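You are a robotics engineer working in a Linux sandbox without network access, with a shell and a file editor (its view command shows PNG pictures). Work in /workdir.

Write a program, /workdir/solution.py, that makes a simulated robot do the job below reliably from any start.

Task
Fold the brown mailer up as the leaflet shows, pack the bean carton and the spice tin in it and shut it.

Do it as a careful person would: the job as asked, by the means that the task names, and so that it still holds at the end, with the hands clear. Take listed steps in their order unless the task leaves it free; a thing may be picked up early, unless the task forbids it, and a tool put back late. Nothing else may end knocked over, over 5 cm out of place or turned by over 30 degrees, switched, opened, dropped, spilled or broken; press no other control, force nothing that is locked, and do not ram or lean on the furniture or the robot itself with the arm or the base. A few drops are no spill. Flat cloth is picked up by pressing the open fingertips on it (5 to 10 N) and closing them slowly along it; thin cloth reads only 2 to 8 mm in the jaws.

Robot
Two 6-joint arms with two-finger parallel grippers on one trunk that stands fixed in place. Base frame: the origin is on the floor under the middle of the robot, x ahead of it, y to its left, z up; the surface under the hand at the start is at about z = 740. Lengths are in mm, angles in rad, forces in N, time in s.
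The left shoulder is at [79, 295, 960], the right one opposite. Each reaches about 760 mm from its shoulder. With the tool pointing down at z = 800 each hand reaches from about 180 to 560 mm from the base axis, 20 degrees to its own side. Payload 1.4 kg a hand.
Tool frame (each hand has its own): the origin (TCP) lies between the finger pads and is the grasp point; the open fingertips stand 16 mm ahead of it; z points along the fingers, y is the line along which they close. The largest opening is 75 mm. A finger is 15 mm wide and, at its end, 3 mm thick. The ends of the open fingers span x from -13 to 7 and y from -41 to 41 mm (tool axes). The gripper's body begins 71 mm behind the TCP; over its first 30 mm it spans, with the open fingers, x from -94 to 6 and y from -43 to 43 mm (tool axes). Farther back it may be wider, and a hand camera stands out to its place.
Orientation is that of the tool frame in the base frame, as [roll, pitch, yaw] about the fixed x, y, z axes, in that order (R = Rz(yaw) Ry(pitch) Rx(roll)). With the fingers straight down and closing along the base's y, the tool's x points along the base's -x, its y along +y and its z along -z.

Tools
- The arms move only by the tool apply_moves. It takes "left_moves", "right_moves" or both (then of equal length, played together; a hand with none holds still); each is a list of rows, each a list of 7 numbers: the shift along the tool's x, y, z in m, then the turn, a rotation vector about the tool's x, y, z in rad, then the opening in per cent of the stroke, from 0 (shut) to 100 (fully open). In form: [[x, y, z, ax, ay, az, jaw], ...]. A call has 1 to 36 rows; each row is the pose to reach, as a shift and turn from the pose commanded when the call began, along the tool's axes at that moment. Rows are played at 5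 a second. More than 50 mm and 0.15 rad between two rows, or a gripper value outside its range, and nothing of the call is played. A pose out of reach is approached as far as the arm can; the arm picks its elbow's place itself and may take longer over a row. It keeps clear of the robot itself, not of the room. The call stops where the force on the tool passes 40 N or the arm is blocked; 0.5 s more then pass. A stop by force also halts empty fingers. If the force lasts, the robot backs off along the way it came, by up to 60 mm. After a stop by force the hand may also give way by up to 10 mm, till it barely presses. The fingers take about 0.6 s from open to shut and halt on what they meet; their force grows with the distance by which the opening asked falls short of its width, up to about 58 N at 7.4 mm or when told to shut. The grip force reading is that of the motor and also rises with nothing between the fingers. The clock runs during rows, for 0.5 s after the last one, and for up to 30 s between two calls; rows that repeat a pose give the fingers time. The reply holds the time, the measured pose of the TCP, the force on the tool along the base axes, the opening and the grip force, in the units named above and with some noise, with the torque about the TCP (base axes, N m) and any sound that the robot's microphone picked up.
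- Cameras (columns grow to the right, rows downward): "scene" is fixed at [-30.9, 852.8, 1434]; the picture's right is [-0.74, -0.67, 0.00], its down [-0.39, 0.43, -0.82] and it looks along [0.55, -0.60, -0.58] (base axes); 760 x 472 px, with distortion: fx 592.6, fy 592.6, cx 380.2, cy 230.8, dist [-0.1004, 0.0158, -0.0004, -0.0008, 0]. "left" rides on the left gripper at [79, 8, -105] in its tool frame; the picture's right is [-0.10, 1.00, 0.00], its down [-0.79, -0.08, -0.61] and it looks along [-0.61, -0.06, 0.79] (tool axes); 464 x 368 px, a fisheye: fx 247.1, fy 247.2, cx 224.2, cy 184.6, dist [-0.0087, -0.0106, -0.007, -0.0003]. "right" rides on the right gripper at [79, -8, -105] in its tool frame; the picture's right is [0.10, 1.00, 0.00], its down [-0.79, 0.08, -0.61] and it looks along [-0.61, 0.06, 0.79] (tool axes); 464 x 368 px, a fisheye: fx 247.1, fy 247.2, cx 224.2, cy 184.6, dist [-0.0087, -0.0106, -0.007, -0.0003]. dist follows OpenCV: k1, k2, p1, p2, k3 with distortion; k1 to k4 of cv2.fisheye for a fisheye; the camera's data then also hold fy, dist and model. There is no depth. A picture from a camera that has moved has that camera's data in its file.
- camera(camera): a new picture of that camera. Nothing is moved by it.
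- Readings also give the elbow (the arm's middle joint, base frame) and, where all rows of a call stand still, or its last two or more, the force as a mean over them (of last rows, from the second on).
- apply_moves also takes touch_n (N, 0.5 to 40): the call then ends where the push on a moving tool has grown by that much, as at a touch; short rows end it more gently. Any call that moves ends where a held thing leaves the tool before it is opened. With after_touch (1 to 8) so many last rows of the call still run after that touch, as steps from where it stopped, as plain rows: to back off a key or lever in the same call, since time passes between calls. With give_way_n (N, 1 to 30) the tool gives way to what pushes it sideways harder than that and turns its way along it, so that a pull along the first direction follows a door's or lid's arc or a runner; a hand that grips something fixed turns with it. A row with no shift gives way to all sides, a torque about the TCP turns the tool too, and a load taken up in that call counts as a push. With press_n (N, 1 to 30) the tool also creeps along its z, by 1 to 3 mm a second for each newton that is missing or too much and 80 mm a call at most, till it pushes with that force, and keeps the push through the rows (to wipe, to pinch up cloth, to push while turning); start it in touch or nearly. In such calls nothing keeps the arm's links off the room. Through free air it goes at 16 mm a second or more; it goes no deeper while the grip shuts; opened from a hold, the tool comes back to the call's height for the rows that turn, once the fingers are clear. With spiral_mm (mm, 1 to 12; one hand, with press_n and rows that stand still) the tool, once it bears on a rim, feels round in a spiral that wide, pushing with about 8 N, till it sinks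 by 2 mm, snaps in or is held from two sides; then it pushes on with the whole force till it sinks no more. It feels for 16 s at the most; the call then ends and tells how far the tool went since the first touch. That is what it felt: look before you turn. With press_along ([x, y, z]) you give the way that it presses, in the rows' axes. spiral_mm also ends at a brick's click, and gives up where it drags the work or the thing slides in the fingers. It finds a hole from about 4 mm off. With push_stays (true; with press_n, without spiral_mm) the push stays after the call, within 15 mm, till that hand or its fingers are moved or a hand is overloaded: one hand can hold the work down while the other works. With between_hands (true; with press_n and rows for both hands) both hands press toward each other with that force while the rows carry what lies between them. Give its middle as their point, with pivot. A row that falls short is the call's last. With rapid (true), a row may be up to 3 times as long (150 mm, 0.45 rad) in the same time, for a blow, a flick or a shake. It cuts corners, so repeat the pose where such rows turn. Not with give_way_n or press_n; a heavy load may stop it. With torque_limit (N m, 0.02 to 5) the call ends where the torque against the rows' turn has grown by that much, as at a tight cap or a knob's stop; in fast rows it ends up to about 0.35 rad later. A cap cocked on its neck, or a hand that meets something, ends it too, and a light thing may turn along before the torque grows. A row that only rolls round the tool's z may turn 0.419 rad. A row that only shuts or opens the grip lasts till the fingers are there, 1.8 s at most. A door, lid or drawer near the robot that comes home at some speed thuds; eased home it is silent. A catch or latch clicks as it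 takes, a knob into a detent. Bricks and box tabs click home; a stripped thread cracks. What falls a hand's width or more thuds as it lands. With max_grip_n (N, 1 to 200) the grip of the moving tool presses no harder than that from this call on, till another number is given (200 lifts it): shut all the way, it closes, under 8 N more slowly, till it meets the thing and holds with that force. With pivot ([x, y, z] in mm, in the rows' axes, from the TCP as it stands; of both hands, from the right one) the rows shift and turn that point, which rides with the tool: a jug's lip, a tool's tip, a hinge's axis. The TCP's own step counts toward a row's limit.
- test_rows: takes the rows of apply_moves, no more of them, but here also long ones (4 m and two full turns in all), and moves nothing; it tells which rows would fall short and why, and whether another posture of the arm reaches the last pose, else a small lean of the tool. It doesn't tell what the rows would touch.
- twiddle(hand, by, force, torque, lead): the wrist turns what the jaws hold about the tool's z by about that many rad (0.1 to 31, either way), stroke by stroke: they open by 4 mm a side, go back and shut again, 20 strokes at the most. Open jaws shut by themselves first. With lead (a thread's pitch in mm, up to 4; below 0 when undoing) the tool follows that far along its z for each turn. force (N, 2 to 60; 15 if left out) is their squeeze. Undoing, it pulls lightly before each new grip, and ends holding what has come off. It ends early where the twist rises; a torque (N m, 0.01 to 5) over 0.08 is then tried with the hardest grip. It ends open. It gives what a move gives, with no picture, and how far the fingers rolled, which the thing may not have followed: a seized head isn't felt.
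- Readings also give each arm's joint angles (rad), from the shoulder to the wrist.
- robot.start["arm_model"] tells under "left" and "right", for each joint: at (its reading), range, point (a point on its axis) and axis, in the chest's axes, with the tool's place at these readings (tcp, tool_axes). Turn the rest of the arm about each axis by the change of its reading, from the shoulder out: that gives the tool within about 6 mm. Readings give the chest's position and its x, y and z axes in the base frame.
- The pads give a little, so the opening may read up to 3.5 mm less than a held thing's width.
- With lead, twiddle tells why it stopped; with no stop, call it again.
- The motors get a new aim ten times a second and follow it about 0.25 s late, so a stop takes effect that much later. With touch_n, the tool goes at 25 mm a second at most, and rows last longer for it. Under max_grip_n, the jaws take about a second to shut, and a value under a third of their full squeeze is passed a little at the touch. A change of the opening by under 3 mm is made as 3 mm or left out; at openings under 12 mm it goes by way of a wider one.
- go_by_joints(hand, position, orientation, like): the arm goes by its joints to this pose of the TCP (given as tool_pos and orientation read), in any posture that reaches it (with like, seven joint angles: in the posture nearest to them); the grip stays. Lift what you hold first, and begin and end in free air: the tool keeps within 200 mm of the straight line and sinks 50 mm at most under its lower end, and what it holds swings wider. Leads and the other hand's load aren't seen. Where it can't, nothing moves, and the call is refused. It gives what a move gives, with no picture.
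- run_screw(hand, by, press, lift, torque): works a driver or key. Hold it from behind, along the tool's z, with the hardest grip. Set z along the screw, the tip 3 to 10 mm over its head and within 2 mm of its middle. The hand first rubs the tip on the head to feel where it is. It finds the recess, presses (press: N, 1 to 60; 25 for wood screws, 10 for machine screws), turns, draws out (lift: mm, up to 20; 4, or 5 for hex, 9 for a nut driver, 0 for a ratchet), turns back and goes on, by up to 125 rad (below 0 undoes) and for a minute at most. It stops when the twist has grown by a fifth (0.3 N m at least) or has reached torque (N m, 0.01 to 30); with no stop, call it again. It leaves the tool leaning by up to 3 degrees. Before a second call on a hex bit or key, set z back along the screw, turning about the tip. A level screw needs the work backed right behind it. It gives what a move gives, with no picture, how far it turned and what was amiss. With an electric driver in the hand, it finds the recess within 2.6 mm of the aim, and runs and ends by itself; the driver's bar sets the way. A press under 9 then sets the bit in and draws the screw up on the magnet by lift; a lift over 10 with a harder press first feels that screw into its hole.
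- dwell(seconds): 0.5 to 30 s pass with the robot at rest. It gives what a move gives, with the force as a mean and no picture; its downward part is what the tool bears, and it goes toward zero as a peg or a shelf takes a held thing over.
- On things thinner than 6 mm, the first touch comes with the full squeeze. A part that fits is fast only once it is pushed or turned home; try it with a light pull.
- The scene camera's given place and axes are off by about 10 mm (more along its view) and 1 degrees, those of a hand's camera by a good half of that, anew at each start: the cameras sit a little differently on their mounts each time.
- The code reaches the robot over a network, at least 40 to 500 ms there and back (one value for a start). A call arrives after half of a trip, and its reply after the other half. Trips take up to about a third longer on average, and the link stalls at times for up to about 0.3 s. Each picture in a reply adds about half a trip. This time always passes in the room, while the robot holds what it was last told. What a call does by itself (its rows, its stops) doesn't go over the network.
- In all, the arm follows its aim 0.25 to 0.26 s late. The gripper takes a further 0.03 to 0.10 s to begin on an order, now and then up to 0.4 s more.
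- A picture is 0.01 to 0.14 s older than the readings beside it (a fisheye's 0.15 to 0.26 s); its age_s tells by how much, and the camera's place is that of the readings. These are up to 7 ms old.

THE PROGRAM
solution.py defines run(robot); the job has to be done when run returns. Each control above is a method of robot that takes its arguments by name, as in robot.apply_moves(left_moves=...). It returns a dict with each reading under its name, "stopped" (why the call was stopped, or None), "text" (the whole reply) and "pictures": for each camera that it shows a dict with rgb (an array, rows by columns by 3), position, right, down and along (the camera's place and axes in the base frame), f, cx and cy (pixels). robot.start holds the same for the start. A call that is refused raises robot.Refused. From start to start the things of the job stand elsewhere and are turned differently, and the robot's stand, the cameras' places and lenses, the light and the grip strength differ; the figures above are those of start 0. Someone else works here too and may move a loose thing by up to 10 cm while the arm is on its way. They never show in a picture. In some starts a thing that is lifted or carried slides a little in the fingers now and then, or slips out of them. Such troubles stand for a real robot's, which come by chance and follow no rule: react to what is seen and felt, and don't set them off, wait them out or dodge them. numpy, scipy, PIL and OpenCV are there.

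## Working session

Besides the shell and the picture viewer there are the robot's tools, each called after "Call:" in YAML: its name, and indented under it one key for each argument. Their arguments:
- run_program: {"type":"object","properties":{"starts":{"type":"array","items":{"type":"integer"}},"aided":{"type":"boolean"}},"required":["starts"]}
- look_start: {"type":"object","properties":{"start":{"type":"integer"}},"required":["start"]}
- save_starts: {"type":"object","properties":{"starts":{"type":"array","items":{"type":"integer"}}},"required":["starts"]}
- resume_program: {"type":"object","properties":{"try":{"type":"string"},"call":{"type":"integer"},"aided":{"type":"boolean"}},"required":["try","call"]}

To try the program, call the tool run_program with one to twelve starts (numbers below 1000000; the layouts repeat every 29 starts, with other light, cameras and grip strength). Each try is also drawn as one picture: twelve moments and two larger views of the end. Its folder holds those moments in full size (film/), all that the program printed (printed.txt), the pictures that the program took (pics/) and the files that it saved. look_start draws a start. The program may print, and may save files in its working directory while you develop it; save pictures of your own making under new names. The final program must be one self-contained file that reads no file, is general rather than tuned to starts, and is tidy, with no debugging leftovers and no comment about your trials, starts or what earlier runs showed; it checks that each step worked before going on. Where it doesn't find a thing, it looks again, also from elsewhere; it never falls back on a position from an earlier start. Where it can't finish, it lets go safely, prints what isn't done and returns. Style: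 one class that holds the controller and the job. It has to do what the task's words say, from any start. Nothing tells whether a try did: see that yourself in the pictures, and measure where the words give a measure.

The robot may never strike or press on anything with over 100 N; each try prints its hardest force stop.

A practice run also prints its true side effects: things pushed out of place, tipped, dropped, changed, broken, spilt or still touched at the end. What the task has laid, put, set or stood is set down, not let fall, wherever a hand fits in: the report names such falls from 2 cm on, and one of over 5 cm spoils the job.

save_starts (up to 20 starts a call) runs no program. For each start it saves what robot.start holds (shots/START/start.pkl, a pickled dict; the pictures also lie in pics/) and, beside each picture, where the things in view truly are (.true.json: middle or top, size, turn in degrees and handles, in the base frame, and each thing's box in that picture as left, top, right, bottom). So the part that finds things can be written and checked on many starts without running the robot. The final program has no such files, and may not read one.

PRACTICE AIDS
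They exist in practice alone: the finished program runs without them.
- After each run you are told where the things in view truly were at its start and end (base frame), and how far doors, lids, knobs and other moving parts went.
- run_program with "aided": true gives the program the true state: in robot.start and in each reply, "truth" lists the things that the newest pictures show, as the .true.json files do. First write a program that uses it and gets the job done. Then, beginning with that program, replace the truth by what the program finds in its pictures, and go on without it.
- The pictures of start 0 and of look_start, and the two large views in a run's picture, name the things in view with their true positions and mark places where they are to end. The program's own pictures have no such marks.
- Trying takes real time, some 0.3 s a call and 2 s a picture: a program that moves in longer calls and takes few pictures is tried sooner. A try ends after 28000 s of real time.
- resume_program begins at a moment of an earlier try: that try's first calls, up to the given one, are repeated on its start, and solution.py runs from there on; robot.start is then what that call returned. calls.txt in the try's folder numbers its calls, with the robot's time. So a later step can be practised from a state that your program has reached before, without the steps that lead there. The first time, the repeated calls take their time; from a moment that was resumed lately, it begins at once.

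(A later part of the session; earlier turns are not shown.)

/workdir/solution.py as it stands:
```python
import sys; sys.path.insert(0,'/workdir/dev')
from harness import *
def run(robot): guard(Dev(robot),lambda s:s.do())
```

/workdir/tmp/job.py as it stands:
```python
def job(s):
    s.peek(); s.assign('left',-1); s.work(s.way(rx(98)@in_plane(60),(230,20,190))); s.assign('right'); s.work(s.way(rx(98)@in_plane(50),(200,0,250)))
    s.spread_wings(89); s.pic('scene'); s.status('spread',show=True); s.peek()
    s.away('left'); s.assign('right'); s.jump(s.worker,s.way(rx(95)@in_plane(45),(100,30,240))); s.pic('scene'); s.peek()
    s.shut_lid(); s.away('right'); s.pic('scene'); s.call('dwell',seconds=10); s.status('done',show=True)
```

```bash
cd /workdir; tail -12 runs/107_start12/trace.txt | cut -c1-170; echo; sed -n '/== 2/,$p' runs/107_start13/trace.txt | cut -c1-170; echo; sed -n '/== 2/,$p' runs/107_start7/trace.txt | cut -c1-150 | head -60
```

```text
[95] park:949 l(-434 150 3.5) F(0 -0 1) g54.7/8 | 
[96] park:950 l(-433 151 3.5) F(-0 1 1) g74.5/0 | 
[97] park:951 l(-433 149 68.9) F(-1 5 -1) g74.5/0 | 
[103] track | 
[105] slide:979 l(-174 -87 18.0) F(-1 1 1) | 
   land left 3.8 [-4.  3. 12.]
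[109] slide:979 r(143 140 17.6) F(-1 1 1) | 
   land right 5.3 [ 2.  1. 12.]
  [115] ['stopped in row 2 (left hand): the force on the tool passed its limit at 48 N (the readings are from after the stop); the commanded']
[115] slide:987 l(-172 -84 -0.3) F(-2 -2 10) r(139 141 0.4) F(-2 3 3) | 
SNAG stopped in row 2 (left hand): the force on the tool passed its limit at 48 N (the readings are from after the stop); the commanded pose is now the measured one
[115] end | 376 -12 741 -94 

== 2 raise the back wall [128]
[131] pin:752 l(5 -38 20.7) F(1 -1 1) | 
   land left 2.3 [-3.  3.  8.]
[139] pin:753 l(-0 -35 -1.1) F(-1 -1 15) | 397 -43 741 178 
[140] pin:753 l(1 -35 -2.3) F(1 -3 22) | 
[141] pry:1010 r(7 321 24.9) F(-0 -1 1) | 
   land right 0.0 [-3.  0. 12.]
[147] pry:1012 r(3 313 1.8) F(-1 3 -0) | 
[148] pry:1014 r(4 311 -0.3) F(2 8 8) | 
[149] pry:1023 r(2 249 149.3) F(2 5 1) | 397 -43 741 179 tuck=7 back=10 lid=37
[150] pry:1025 r(4 319 159.4) F(-3 -0 1) | tuck=1 back=-0 lid=10
[153] track | 
[154] raise_back:1068 r(2 336 58.9) F(1 -1 0) | 
   land right -3.0 [-2.  1.  5.]
[159] raise_back:1070 r(1 263 5.3) F(-0 1 -3) | lid=18
[161] raise_back:1076 r(2 27 51.4) F(2 3 3) | 397 -40 741 179 back=122 lid=33
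[162] press_wall:1052 r(2 22 48.0) F(2 3 4) | back=129 lid=28
  [163] ['the left forearm leant on something, up to 10 N']
[163] press_wall:1052 r(3 17 43.3) F(2 3 8) | back=134 lid=20
  [164] ['the left forearm leant on something, up to 14 N']
[164] press_wall:1052 r(2 15 42.3) F(2 7 11) | bearR=-3 tuck=2 back=136 lid=18 bearL=-3
     ! l body-lid 3@[ 0 -31  2.] l body-tuck -1@[ 0 -31  2.] l wrist-tuck -4@[ 0 -31  2.]
  [165] ['the left forearm leant on something, up to 14 N']
[165] press_wall:1055 r(1 112 56.5) F(-2 0 -1) | back=79 lid=30
[166] crease_wall:1061 r(2 23 49.1) F(2 2 2) | back=127
[167] press_wall:1052 r(3 18 43.8) F(2 4 5) | back=134 lid=21
  [168] ['the left forearm leant on something, up to 11 N']
[168] press_wall:1052 r(3 15 39.5) F(2 5 12) | bearR=-6 back=138 lid=15 bearL=-6
  [169] ['the left forearm leant on something, up to 12 N']
[169] press_wall:1052 r(3 12 36.4) F(1 5 14) | bearR=-15 tuck=4 back=142 lid=8 bearL=-15
  [170] ['the left forearm leant on something, up to 14 N']
[170] press_wall:1052 r(3 10 34.2) F(0 5 16) | bearR=-22 back=145 lid=5 bearL=-22
     ! l body-lid 0@[ 0 -31  2.] l wrist-tuck -6@[ 0 -31  2.]
  [171] ['the left forearm leant on something, up to 15 N']
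[171] press_wall:1055 r(4 109 55.4) F(0 -0 1) | bearR=-8 back=87 lid=24 bearL=-8
[172] fold_back_wall:1368 r(3 194 132.4) F(-2 -0 0) | 
[173] unpin:762 l(1 -33 25.7) F(-1 -0 -2) | 
[174] fold_back_wall:1370 l(-1 -171 50.0) F(-0 -0 -3) | tuck=1
[180] track | 
== 3 raise the front wall [180]
[182] fold_front_wall:1377 r(25 -0 22.1) F(0 0 1) | 407 -56 742 -177 back=81 lid=30
     ! r near-robot 167@[ 54 140 274.]
[183] pin:752 r(22 -3 18.6) F(1 -0 2) | 
   land right -3.2 [-3. -2.  9.]
[188] pin:753 r(25 -4 0.0) F(0 -2 18) | 408 -56 741 -177 
[189] pin:753 r(26 -2 -1.2) F(0 -0 19) | 
[190] pry:1010 l(22 -139 23.6) F(1 -1 2) | 
   land left 2.1 [-3.  3. 12.]
[195] pry:1012 l(25 -128 0.8) F(2 -1 1) | 
[196] pry:1014 l(16 -82 15.2) F(-1 0 -2) | 408 -52 741 -177 
[197] pry:1023 l(16 -72 50.6) F(-1 -0 -2) | 407 -45 741 -177 
     ! r wrist-tuck 3@[ 35 -18  2.]
[198] pry:1025 l(25 -139 37.8) F(-3 1 -1) | 
     ! r wrist-tuck 1@[ 34 -11  2.]
[201] track | 
[202] pry:1010 l(24 -141 23.7) F(3 -2 -0) | 
   land left 2.3 [-2.  2. 10.]
[207] pry:1012 l(25 -129 -0.3) F(2 -4 4) | 407 -46 741 -177 
[208] pry:1014 l(23 -119 3.2) F(0 -10 1) | 407 -51 741 -178 
[209] pry:1023 l(14 -71 50.2) F(-0 -0 -2) | 407 -55 741 -179 
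[210] pry:1025 l(24 -139 37.4) F(-2 2 -2) | 
     ! r wrist-tuck 2@[ 34 -20  2.]
[213] track | 
[214] pry:1010 l(23 -141 24.1) F(2 -1 0) | 
   land left 2.1 [-2.  2. 10.]
[219] pry:1012 l(25 -129 0.4) F(3 -2 1) | 
[220] pry:1014 l(22 -117 2.1) F(4 -12 2) | 406 -63 741 180 
[221] pry:1023 l(14 -71 52.1) F(-0 0 -2) | 406 -65 741 179 
[222] pry:1025 l(25 -141 38.4) F(-2 2 -2) | 
     ! r wrist-tuck 4@[ 34 -29  2.]
[225] track | 
[226] pry:1010 l(25 -141 24.2) F(2 -2 -0) | 
     ! GAP 6@[ 51 -165  67.]
   land left 2.1 [-3.  3. 13.]
[232] pry:1012 l(25 -132 -0.3) F(2 -3 5) | 
  [233] ['stopped in row 7 (right hand): the force on the tool passed its limit at 40 N (the readings are from after the stop); the commande']
[233] pry:1014 l(25 -128 0.5) F(-0 -2 1) | 
SNAG stopped in row 7 (right hand): the force on the tool passed its limit at 40 N (the readings are from after the stop); the commanded pose is now the measured one
[233] end | 406 -65 741 179 bearR=-7 back=81 lid=29 wingL=1 bearL=-7

== 2 raise the back wall [130]
[133] pin:752 r(4 -37 19.0) F(2 -0 1) | 
   land right 3.7 [-2. -2.  6.]
[140] pin:753 r(-0 -36 -1.1) F(-1 1 14) | 399 27 741 0 
[141] pin:753 r(3 -37 -3.5) F(-0 -1 21) | 
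[142] pry:1010 l(5 322 24.3) F(1 0 1) | 
   land left -4.5 [-3.  1. 11.]
[148] pry:1012 l(3 313 1.4) F(-3 3 -1) | 
[149] pry:1014 l(4 310 -0.6) F(-2 6 10) | 
[150] pry:1023 l(-1 235 144.1) F(2 1 -1) | lid=2
[151] pry:1025 l(2 320 158.5) F(-3 -1 -0) | 
[154] track | 
[155] pry:1010 l(2 321 24.5) F(2 -1 -1) | 
   land left -4.3 [-1. -1. 10.]
[161] pry:1012 l(3 313 1.6) F(1 2 -2) | 
[162] pry:1014 l(5 311 -0.3) F(-2 8 11) | 
[163] pry:1023 l(5 247 149.1) F(3 2 2) | lid=40 tuck=6 back=10
[164] pry:1025 l(2 320 159.4) F(-1 0 -0) | 399 27 741 -1 lid=12 tuck=1 back=-0
[167] track | 
[168] raise_back:1068 l(1 335 59.0) F(1 -2 0) | 
   land left -6.6 [-1.  3.  5.]
[174] raise_back:1070 l(1 265 3.1) F(-2 2 -2) | lid=18
[176] raise_back:1076 l(2 27 51.8) F(3 2 3) | 400 24 741 -1 lid=30 back=122
[177] press_wall:1052 l(2 21 46.2) F(1 3 4) | lid=27 back=130
[178] press_wall:1052 l(2 17 42.8) F(2 4 7) | lid=19 back=135 bearL=-2 bearR=-2
[179] press_wall:1052 l(2 15 40.7) F(2 4 8) | lid=15 back=138 bearL=-6 bearR=-6
     ! r body-lid 2@[ 1 -32  3.] r body-tuck -1@[ 1 -32  3.] r wrist-tuck -4@[ 1 -32  3.]
[180] press_wall:1055 l(2 110 54.0) F(-0 -1 2) | lid=27 back=80 bearL=-1 bearR=-1
[181] crease_wall:1061 l(3 23 47.7) F(2 2 3) | back=128
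[182] press_wall:1052 l(4 18 43.0) F(2 3 5) | lid=21 back=134
[183] press_wall:1052 l(4 15 38.7) F(2 5 9) | lid=14 back=139 bearL=-8 bearR=-8
  [184] ['the right forearm leant on something, up to 13 N']
[184] press_wall:1052 l(4 12 35.6) F(0 5 14) | lid=8 back=142 bearL=-15 bearR=-15
     ! r body-lid 1@[ 1 -32  3.] r wrist-tuck -6@[ 1 -32  3.]
  [185] ['the right forearm leant on something, up to 13 N']
[185] press_wall:1055 l(3 109 55.2) F(0 1 1) | lid=26 back=85 bearL=-2 bearR=-2
[186] fold_back_wall:1368 l(1 197 131.4) F(-2 2 0) | 
[187] unpin:762 r(-1 -34 22.9) F(-2 0 -2) | 
[188] fold_back_wall:1370 r(-3 -170 50.1) F(-2 0 -2) | 
[194] track | 
== 3 raise the front wall [194]
[196] fold_front_wall:1377 l(24 -1 22.4) F(0 -0 0) | 415 47 742 -8 lid=31 back=80
     ! l body-tuck -1@[-22 -16 144.] l body-lid -1@[-21 -16 88.] l mot-tuck -11@[-21 -16 116.] l body-wingL 1@[-21 -16 88.] l mot-lid 1@[-20 -6 25.] l
[197] pin:752 l(22 -4 20.1) F(0 -1 1) | 
   land left -7.5 [-5.  2. 13.]
[203] pin:753 l(21 -4 -0.9) F(4 -1 20) | 417 46 741 -8 
[204] pin:753 l(23 -3 -2.1) F(3 -0 23) | 
[205] pry:1010 r(26 -141 23.2) F(2 -2 0) | 
   land right 3.6 [-2. -2. 10.]
[210] pry:1012 r(25 -129 -0.2) F(3 -2 1) | 
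[211] pry:1014 r(14 -83 15.0) F(1 -1 0) | 417 41 741 -8 
[212] pry:1023 r(16 -73 49.0) F(-0 -0 -3) | 416 33 741 -8 
[213] pry:1025 r(24 -139 39.1) F(-2 1 -1) | 
[216] track | 
[217] pry:1010 r(23 -142 23.7) F(2 -1 1) | 
   land right 3.8 [-4. -2. 10.]
[222] pry:1012 r(24 -136 -0.2) F(2 -5 8) | 
[223] pry:1014 r(19 -114 4.1) F(-1 -8 1) | 416 43 741 -5 
[224] pry:1023 r(12 -69 52.2) F(-1 0 -3) | 
[225] pry:1025 r(24 -139 38.6) F(-2 2 -2) | 
```

```bash
cd /workdir; grep -v "^     !" runs/086*/trace.txt | cut -c1-140 | sed -n 5,40p; grep -v "^     !" runs/088*/trace.txt | cut -c1-140
```

```text
[141] raise_back:523 r(2 244 109.2) F(-1 2 -2) | 379 -30 741 -176 back=10 lid=31 tuck=2
[142] raise_back:523 r(2 212 159.4) F(-2 3 -1) | 379 -30 742 -176 back=19 lid=38
[143] raise_back:523 r(3 163 202.3) F(-2 3 -1) | 379 -30 742 -176 back=34
[144] raise_back:526 r(7 145 147.8) F(3 3 3) | 379 -30 741 -176 back=29 lid=49
[145] raise_back:526 r(4 148 98.0) F(-0 1 1) | 379 -30 741 -176 back=16 lid=59
[146] raise_back:526 r(7 143 39.9) F(1 2 1) | 379 -30 741 -176 back=12 lid=49
[147] raise_back:526 r(4 119 9.8) F(1 3 2) | 379 -28 741 -175 back=14
[148] raise_back:528 r(2 103 39.0) F(2 5 -3) | 380 -28 742 -175 back=41 lid=35
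[149] raise_back:528 r(1 74 57.0) F(-0 3 -4) | 380 -28 742 -175 tilt 1 back=73
[150] raise_back:528 r(2 43 59.4) F(0 3 -2) | 379 -28 741 -175 back=105
[151] raise_back:528 r(3 16 43.7) F(3 3 7) | 379 -28 741 -175 back=134 lid=20
[152] crease_wall:509 r(3 13 39.8) F(1 4 10) | 379 -28 741 -175 bearR=-7 bearL=-7 back=139 lid=14
[153] crease_wall:509 r(3 10 35.6) F(1 4 13) | 379 -28 741 -175 bearR=-19 bearL=-19 back=144 lid=6
  [154] ['the left forearm leant on something, up to 7 N']
[154] crease_wall:509 r(3 6 30.8) F(2 5 16) | 379 -28 741 -175 bearR=-34 bearL=-34 back=149 lid=-2
  [155] ['the left forearm leant on something, up to 5 N']
[155] crease_wall:509 r(3 3 25.6) F(1 2 13) | 379 -28 741 -175 bearR=-58 bearL=-58 back=155 lid=-11
[156] crease_wall:511 r(2 95 58.8) F(-0 0 1) | 379 -28 741 -175 bearR=-27 bearL=-27 back=90 lid=9
[157] raise_back:531 r(-5 150 70.4) F(2 -1 1) | 379 -28 741 -175 
[158] unpin:434 l(-0 -34 22.0) F(-1 1 -3) | 379 -28 741 -175 
[159] job:5 l(-2 -170 39.6) F(0 1 -2) | 379 -28 741 -175 
[159] end l(-2 -168 39.6) F(0 1 -2) r(4 151 71.3) F(2 -1 1) | 379 -28 741 -175 bearR=-27 bearL=-27 back=90 lid=9
[160] job:7 r(24 -2 22.9) F(-2 -3 -2) | 379 -28 741 -175 
[161] pin:429 r(24 -3 19.7) F(1 2 1) | 379 -28 741 -175 
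   land right -0.1 [-4. -1. 12.]
[166] pin:430 r(21 -5 -0.9) F(4 0 21) | 385 -26 741 -175 
[167] pin:430 r(21 -5 -0.8) F(5 0 23) | 385 -26 741 -175 
[168] pry:476 l(23 -136 26.1) F(3 -2 1) | 385 -26 741 -175 
   land left 3.0 [-4.  4. 15.]
[174] pry:478 l(24 -128 -0.1) F(2 -1 1) | 385 -26 741 -175 
[175] pry:480 l(23 -123 1.9) F(0 -14 1) | 385 -26 741 -175 
[176] pry:489 l(13 -77 49.7) F(-1 1 -2) | 384 -22 741 -176 front=6 back=86
[177] pry:491 l(24 -140 38.7) F(-2 2 -2) | 383 -19 741 -176 
[178] raise_front:555 l(26 -146 -0.3) F(1 -1 0) | 383 -19 741 -176 
[179] raise_front:556 l(26 -44 52.1) F(1 -5 2) | 383 -20 741 -176 front=105
[180] press_wall:520 l(20 -108 58.4) F(-2 -0 -1) | 383 -20 741 -176 front=56
[181] unpin:439 r(21 1 18.0) F(-0 -1 -1) | 385 -22 741 -176 
[182] pin:429 r(21 28 20.3) F(-1 -2 -2) | 385 -22 741 -176 back=84
   land right 0.8 [-6. -2. 13.]
[189] pin:430 r(19 29 0.2) F(1 0 17) | 391 -21 741 -176 back=82
[190] pin:430 r(19 30 -0.2) F(3 0 23) | 391 -21 741 -176 
[191] crease_wall:526 l(29 -33 41.2) F(-0 -4 3) | 391 -21 741 -176 front=122
[192] press_wall:518 l(29 -28 37.7) F(-0 -3 3) | 391 -21 741 -176 front=130
[193] press_wall:518 l(29 -23 32.8) F(1 -6 7) | 391 -21 741 -176 fearR=-5 fearL=-5 front=138
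[194] press_wall:518 l(29 -19 29.1) F(1 -8 9) | 391 -21 741 -176 fearR=-18 fearL=-18 front=143
[195] press_wall:520 l(21 -110 60.0) F(-1 2 -1) | 391 -21 741 -176 fearR=-5 fearL=-5 front=80
[196] unpin:439 r(24 29 20.3) F(-2 -1 -3) | 391 -21 741 -176 
[197] job:16 l(23 -174 87.9) F(-2 0 -1) | 391 -21 741 -176 
[199] job:18 r(21 -64 119.5) F(3 2 -0) | 391 -21 741 -176 
[200] carry:563 r(28 -68 39.5) F(1 1 2) | 391 -21 741 -176 
[201] carry:564 r(27 -69 38.0) F(-0 -0 1) | 390 -17 741 -176 front=90
[202] carry:569 r(31 5 39.3) F(1 1 -0) | 422 -3 743 -90 tilt 1 
[203] carry:571 r(29 -73 34.7) F(2 -2 0) | 422 -3 741 -90 front=80 back=81
[204] carry:572 r(29 -72 105.6) F(0 0 -1) | 422 -3 741 -90 
[204] end l(-334 -122 142.7) F(-0 -0 0) r(26 -61 105.6) F(0 0 -1) | 422 -3 741 -90 fearR=-5 bearR=-27 fearL=-5 front=80 bearL=-27 back=81 li
```

```bash
cd /workdir; ls; wc -l src/* dev/*.py; cat mk.sh; cat src/00_head.py src/10_model.py
```

```text
dev
mk.sh
pics
runs
shots
sol.py
solution.py
src
start0
tmp
   148 src/00_head.py
   106 src/10_model.py
   283 src/20_sight.py
   219 src/30_motion.py
   128 src/40_look.py
    79 src/45_plan.py
   189 src/50_job.py
   175 src/60_close.py
   171 src/70_steps.py
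    63 dev/bot2.py
    49 dev/bot3.py
    65 dev/box.py
    56 dev/cal.py
    20 dev/coll.py
    17 dev/data.py
     6 dev/ed.py
    28 dev/env.py
   141 dev/harness.py
   161 dev/lib.py
    15 dev/mont.py
   239 dev/ops.py
    49 dev/smoke.py
    38 dev/vis.py
  2445 total
#!/bin/bash
# usage: mk.sh RUN CALL  -> solution.py from tmp/job.py
cd /workdir
(echo "import sys; sys.path.insert(0,'/workdir/dev')"; echo "from harness import *"; cat tmp/job.py; echo "def run(robot): guard(resume(robot,'$1',$2),job)") > solution.py
"""Folds a roll-end mailer up from its flat blank, packs a carton and a tin in it and shuts it.

Lengths are in mm, forces in N, angles in degrees (joint angles in rad). The mailer's own frame
lies on the table under the middle of its floor, y toward the lid and x toward its right side.
"""
import re
from collections import namedtuple
from copy import deepcopy
from functools import partial
from itertools import product
from types import SimpleNamespace

import cv2
import numpy as np
from numpy.lib.stride_tricks import sliding_window_view
from numpy.linalg import inv, norm
from scipy.linalg import block_diag
from scipy.ndimage import map_coordinates
from scipy.spatial.transform import Rotation

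HANDS = ('left', 'right')
TABLE = 740.0
UP = np.array([0.0, 0.0, 1.0])
TIP = np.array([5.0, 0.0, 16.0])                    # the fingertips' middle in the tool frame
STROKE = 75.0
JOINTS = [0, 1, 3, 4, 5, 6]                         # the readings that belong to real joints
STIFFNESS = np.array([300, 330, 330, 16, 16, 9.0])  # N m per rad
FRICTION = np.radians([.07, .3, .17, .8, .8, .7])   # how far a joint trails its command
SAG = np.radians([0, 0, 0, .45, 0, -.15])
WRIST = np.array([[88, 0, -122, 18], [-45, 0, -235, 48], [-112, 0, -175, 33], [-44, 0, -80, 50]])
TRUNK = 178                                         # the balls of WRIST stay ahead of this x

Way = namedtuple('Way', 'axes tip force gap')


class Snag(Exception):
    """A step has not worked."""


def vec(*values):
    return np.array(values, float)


def unit(v):
    return np.asarray(v, float) / norm(v)


def cos_sin(degrees):
    return np.cos(np.radians(degrees)), np.sin(np.radians(degrees))


def wrap(degrees):
    return (degrees + 180) % 360 - 180


def spin(vector):
    return cv2.Rodrigues(np.asarray(vector, float))[0]


def unspin(axes):
    return Rotation.from_matrix(axes).as_rotvec()


def rx(degrees):
    return spin([np.radians(degrees), 0, 0])


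def ry(degrees):
    return spin([0, np.radians(degrees), 0])


def rz(degrees):
    return spin([0, 0, np.radians(degrees)])


def pose(axes=np.eye(3), origin=(0, 0, 0)):
    matrix = np.eye(4)
    matrix[:3, :3], matrix[:3, 3] = axes, origin
    return matrix


def flat_pose(x, y, yaw):
    return pose(rz(yaw), (x, y, TABLE))


def yaw_of(frame):
    return np.degrees(np.arctan2(frame[1, 0], frame[0, 0]))


def twist(six):
    return pose(spin(six[3:]), six[:3])


def untwist(frame):
    return np.r_[frame[:3, 3], unspin(frame[:3, :3])]


def hinged(point, axis, degrees):
    axes = spin(np.radians(degrees) * np.asarray(axis, float))
    return pose(axes, point - axes @ point)


def apply(frame, points):
    return np.asarray(points, float) @ frame[:3, :3].T + frame[:3, 3]


def aim(azimuth, tilt):
    """Tool axes whose fingers lean by tilt from straight down toward the azimuth."""
    return rz(azimuth) @ ry(-tilt) @ np.diag([-1.0, 1, -1])


def shifted(way, step):
    return way._replace(tip=way.tip + step)


def blend(a, b, share):
    """The way that lies this share of the way from a to b."""
    return Way(a.axes @ spin(share * unspin(a.axes.T @ b.axes)),
               *(u + share * (v - u) for u, v in zip(a[1:], b[1:])))


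def forward(arm, q):
    """The tool's pose at these joint angles, and its Jacobian."""
    frame, axes, points = np.eye(4), [], []
    for axis, point, angle in zip(arm.axes, arm.points, q - arm.zero):
        axes.append(frame[:3, :3] @ axis)
        points.append(apply(frame, point))
        frame = frame @ hinged(point, axis, np.degrees(angle))
    frame = frame @ arm.tool
    return frame, np.r_[np.cross(axes, frame[:3, 3] - points).T, np.transpose(axes)]


def inverse(arm, way, q=None):
    """Joint angles that put the fingertips at the way, or None."""
    origin = way.tip - way.axes @ TIP
    if q is None:
        bearing = np.arctan2(*(origin - arm.points[0])[1::-1])
        q = vec(bearing * arm.axes[0, 2], .7, 1.4, 1, 1.57, 0)
    weight = vec(1, 1, 1, 200, 200, 200)
    for _ in range(60):
        frame, jacobian = forward(arm, q)
        error = weight * np.r_[origin - frame[:3, 3], unspin(way.axes @ frame[:3, :3].T)]
        if norm(error) < .05:
            return q
        jacobian = jacobian * weight[:, None]
        step = np.linalg.solve(jacobian.T @ jacobian + 25 * np.eye(6), jacobian.T @ error)
        q = np.clip(q + step * min(1, .4 / np.abs(step).max()), *arm.limits.T)
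    return None
def orthonormal(matrix):
    left, _, right = np.linalg.svd(matrix)
    return left @ right


def camera_pose(picture):
    axes = np.c_[picture['right'], picture['down'], picture['along']]
    return pose(orthonormal(axes), picture['position'])


def mirrored(outline):
    return [(-x, y) for x, y in outline[::-1]]


def make_panels():
    """Each panel's parent, a point and the axis of its hinge, and its outline in the blank."""
    middle = {
        'floor': (None, 0, [(103.3, -61.6), (103.3, 61.6)]),
        'front': ('floor', -61.6, [(10, -129), (100, -129), (100, -61.6)]),
        'back': ('floor', 61.7, [(100, 61.7), (100, 129.6)]),
        'lid': ('back', 129.6, [(92, 129.6), (92, 249.3)]),
        'tuck': ('lid', 249.3, [(86, 249.3), (86, 292), (81, 304), (69, 310.5)])}
    sides = {
        'front ear': ('front', 100, [(100, -128), (131, -125), (155.5, -112), (155.5, -67),
                                     (100, -66)]),
        'back ear': ('back', 100, [(100, 66), (155.5, 67), (155.5, 112), (131, 125), (100, 128)]),
        'wing': ('lid', 92, [(92, 133), (110, 140.2), (122.3, 149.5), (133.3, 161.5), (143, 174.8),
                             (149, 185), (149, 222), (92, 243)]),
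        'outer': ('floor', 103.3, [(103.3, -62), (171.3, -62), (171.3, 62), (103.3, 62)]),
        'ridge': ('outer', 171.3, [(171.3, -58.5), (178, -58.5), (178, 58.5), (171.3, 58.5)]),
        'inner': ('ridge', 178, [(178, -58.5), (242, -55.7), (242, -45), (245, -42), (245, -23),
                                 (242, -20), (242, 20), (245, 23), (245, 42), (242, 45),
                                 (242, 55.7), (178, 58.5)])}
    panels = {name: (parent, vec(0, y, 0), vec(np.sign(y), 0, 0), np.array(half + mirrored(half)))
              for name, (parent, y, half) in middle.items()}
    for name, (parent, x, outline) in sides.items():
        for side in (1, -1):
            panels[name, side] = ((parent, side) if parent in sides else parent,
                                  vec(side * x, 0, 0), vec(0, -side, 0),
                                  np.array(outline if side > 0 else mirrored(outline)))
    return panels


PANELS = make_panels()
HINGES = list(PANELS)[1:]
WALLS = {-1: 'front', 1: 'back'}
NOTCHES = {'front ear': ((163, -68), (173, -79)), 'back ear': ((163, 68), (173, 79)),
           'wing': ((122, 137), (140, 143)), 'tuck': ((94, 250), (106, 258))}


NOTCH_PAIRS = [((first, side), (second, -side))[::order] for side in (1, -1) for order in (1, -1)
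               for first, second in (('front ear', 'wing'), ('front ear', 'tuck'),
                                     ('front ear', 'back ear'), ('wing', 'wing'))]
BENCH = flat_pose(435, 0, -90)
BOWS = [vec(x, side * y) for x, y in ((0, 0), (0, 50), (-25, 100), (-40, 150)) for side in (-1, 1)]
WALL_ROOM = [(-47, -190), (60, -190), (140, 330), (140, 400), (20, 460), (-47, 460)]
SIDE_ROOM = [(226, -125), (385, -58), (385, 45), (305, 95)]    # what the hands sweep, low down


def panel_frames(folds):
    """Each panel's middle plane in the mailer's frame."""
    frames = {'floor': pose(origin=1.5 * UP)}
    for name in HINGES:
        parent, point, axis, _ = PANELS[name]
        frames[name] = frames[parent] @ hinged(point, axis, folds[name])
    return frames


def between(start, goal):
    """Poses on the table that lead from the start to the goal in small steps."""
    turn = wrap(yaw_of(goal) - yaw_of(start))
    count = 1 + int(max(norm(goal[:3, 3] - start[:3, 3]), 3.5 * abs(turn)) / 14)
    return [pose(rz(turn * share) @ start[:3, :3], (start + share * (goal - start))[:3, 3])
            for share in np.linspace(0, 1, count + 1)]


def notch_track(notch, frames):
    """Where a fingertip goes that enters a notch and rides in it through the frames."""
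    name, side = notch
    inside, outside = (vec(side * x, y, 0) for x, y in NOTCHES[name])
    return np.array([apply(frames[0], outside), *[apply(frame, inside) for frame in frames]])


def across(lean, tilt=10):
    """Fingers that close along the mailer's y, leaning to its front by lean and to its left."""
    return rx(-lean) @ aim(180, tilt)


def along(lean, tilt):
    """Fingers that close along the mailer's x, leaning to its left by lean and to its back."""
    return ry(lean) @ aim(90, tilt)


def in_plane(slant):
    """Fingers that straddle the lid or the tuck from above, slanting in from its right side."""
    return rz(-slant) @ rx(90)


Item = namedtuple('Item', 'name colour size hand tilt berth lean squeeze')
ITEMS = (Item('spice tin', 'red', (76, 50, 18), 'right', 35, (58, 6, 90), -9, 16),
         Item('bean carton', 'cream', (110, 55, 23), 'left', 22, (-27, 17, 0), 17, 11))

Flap = namedtuple('Flap', 'name spot slants push lean')
WING = Flap(('wing', 1), (134, 181), (55, 72), 4, 9)
TUCK = Flap('tuck', (30, 296), (45, 45), 6.5, 6)
CLAMP = WING._replace(spot=(114, 194), slants=(72, 72))
```

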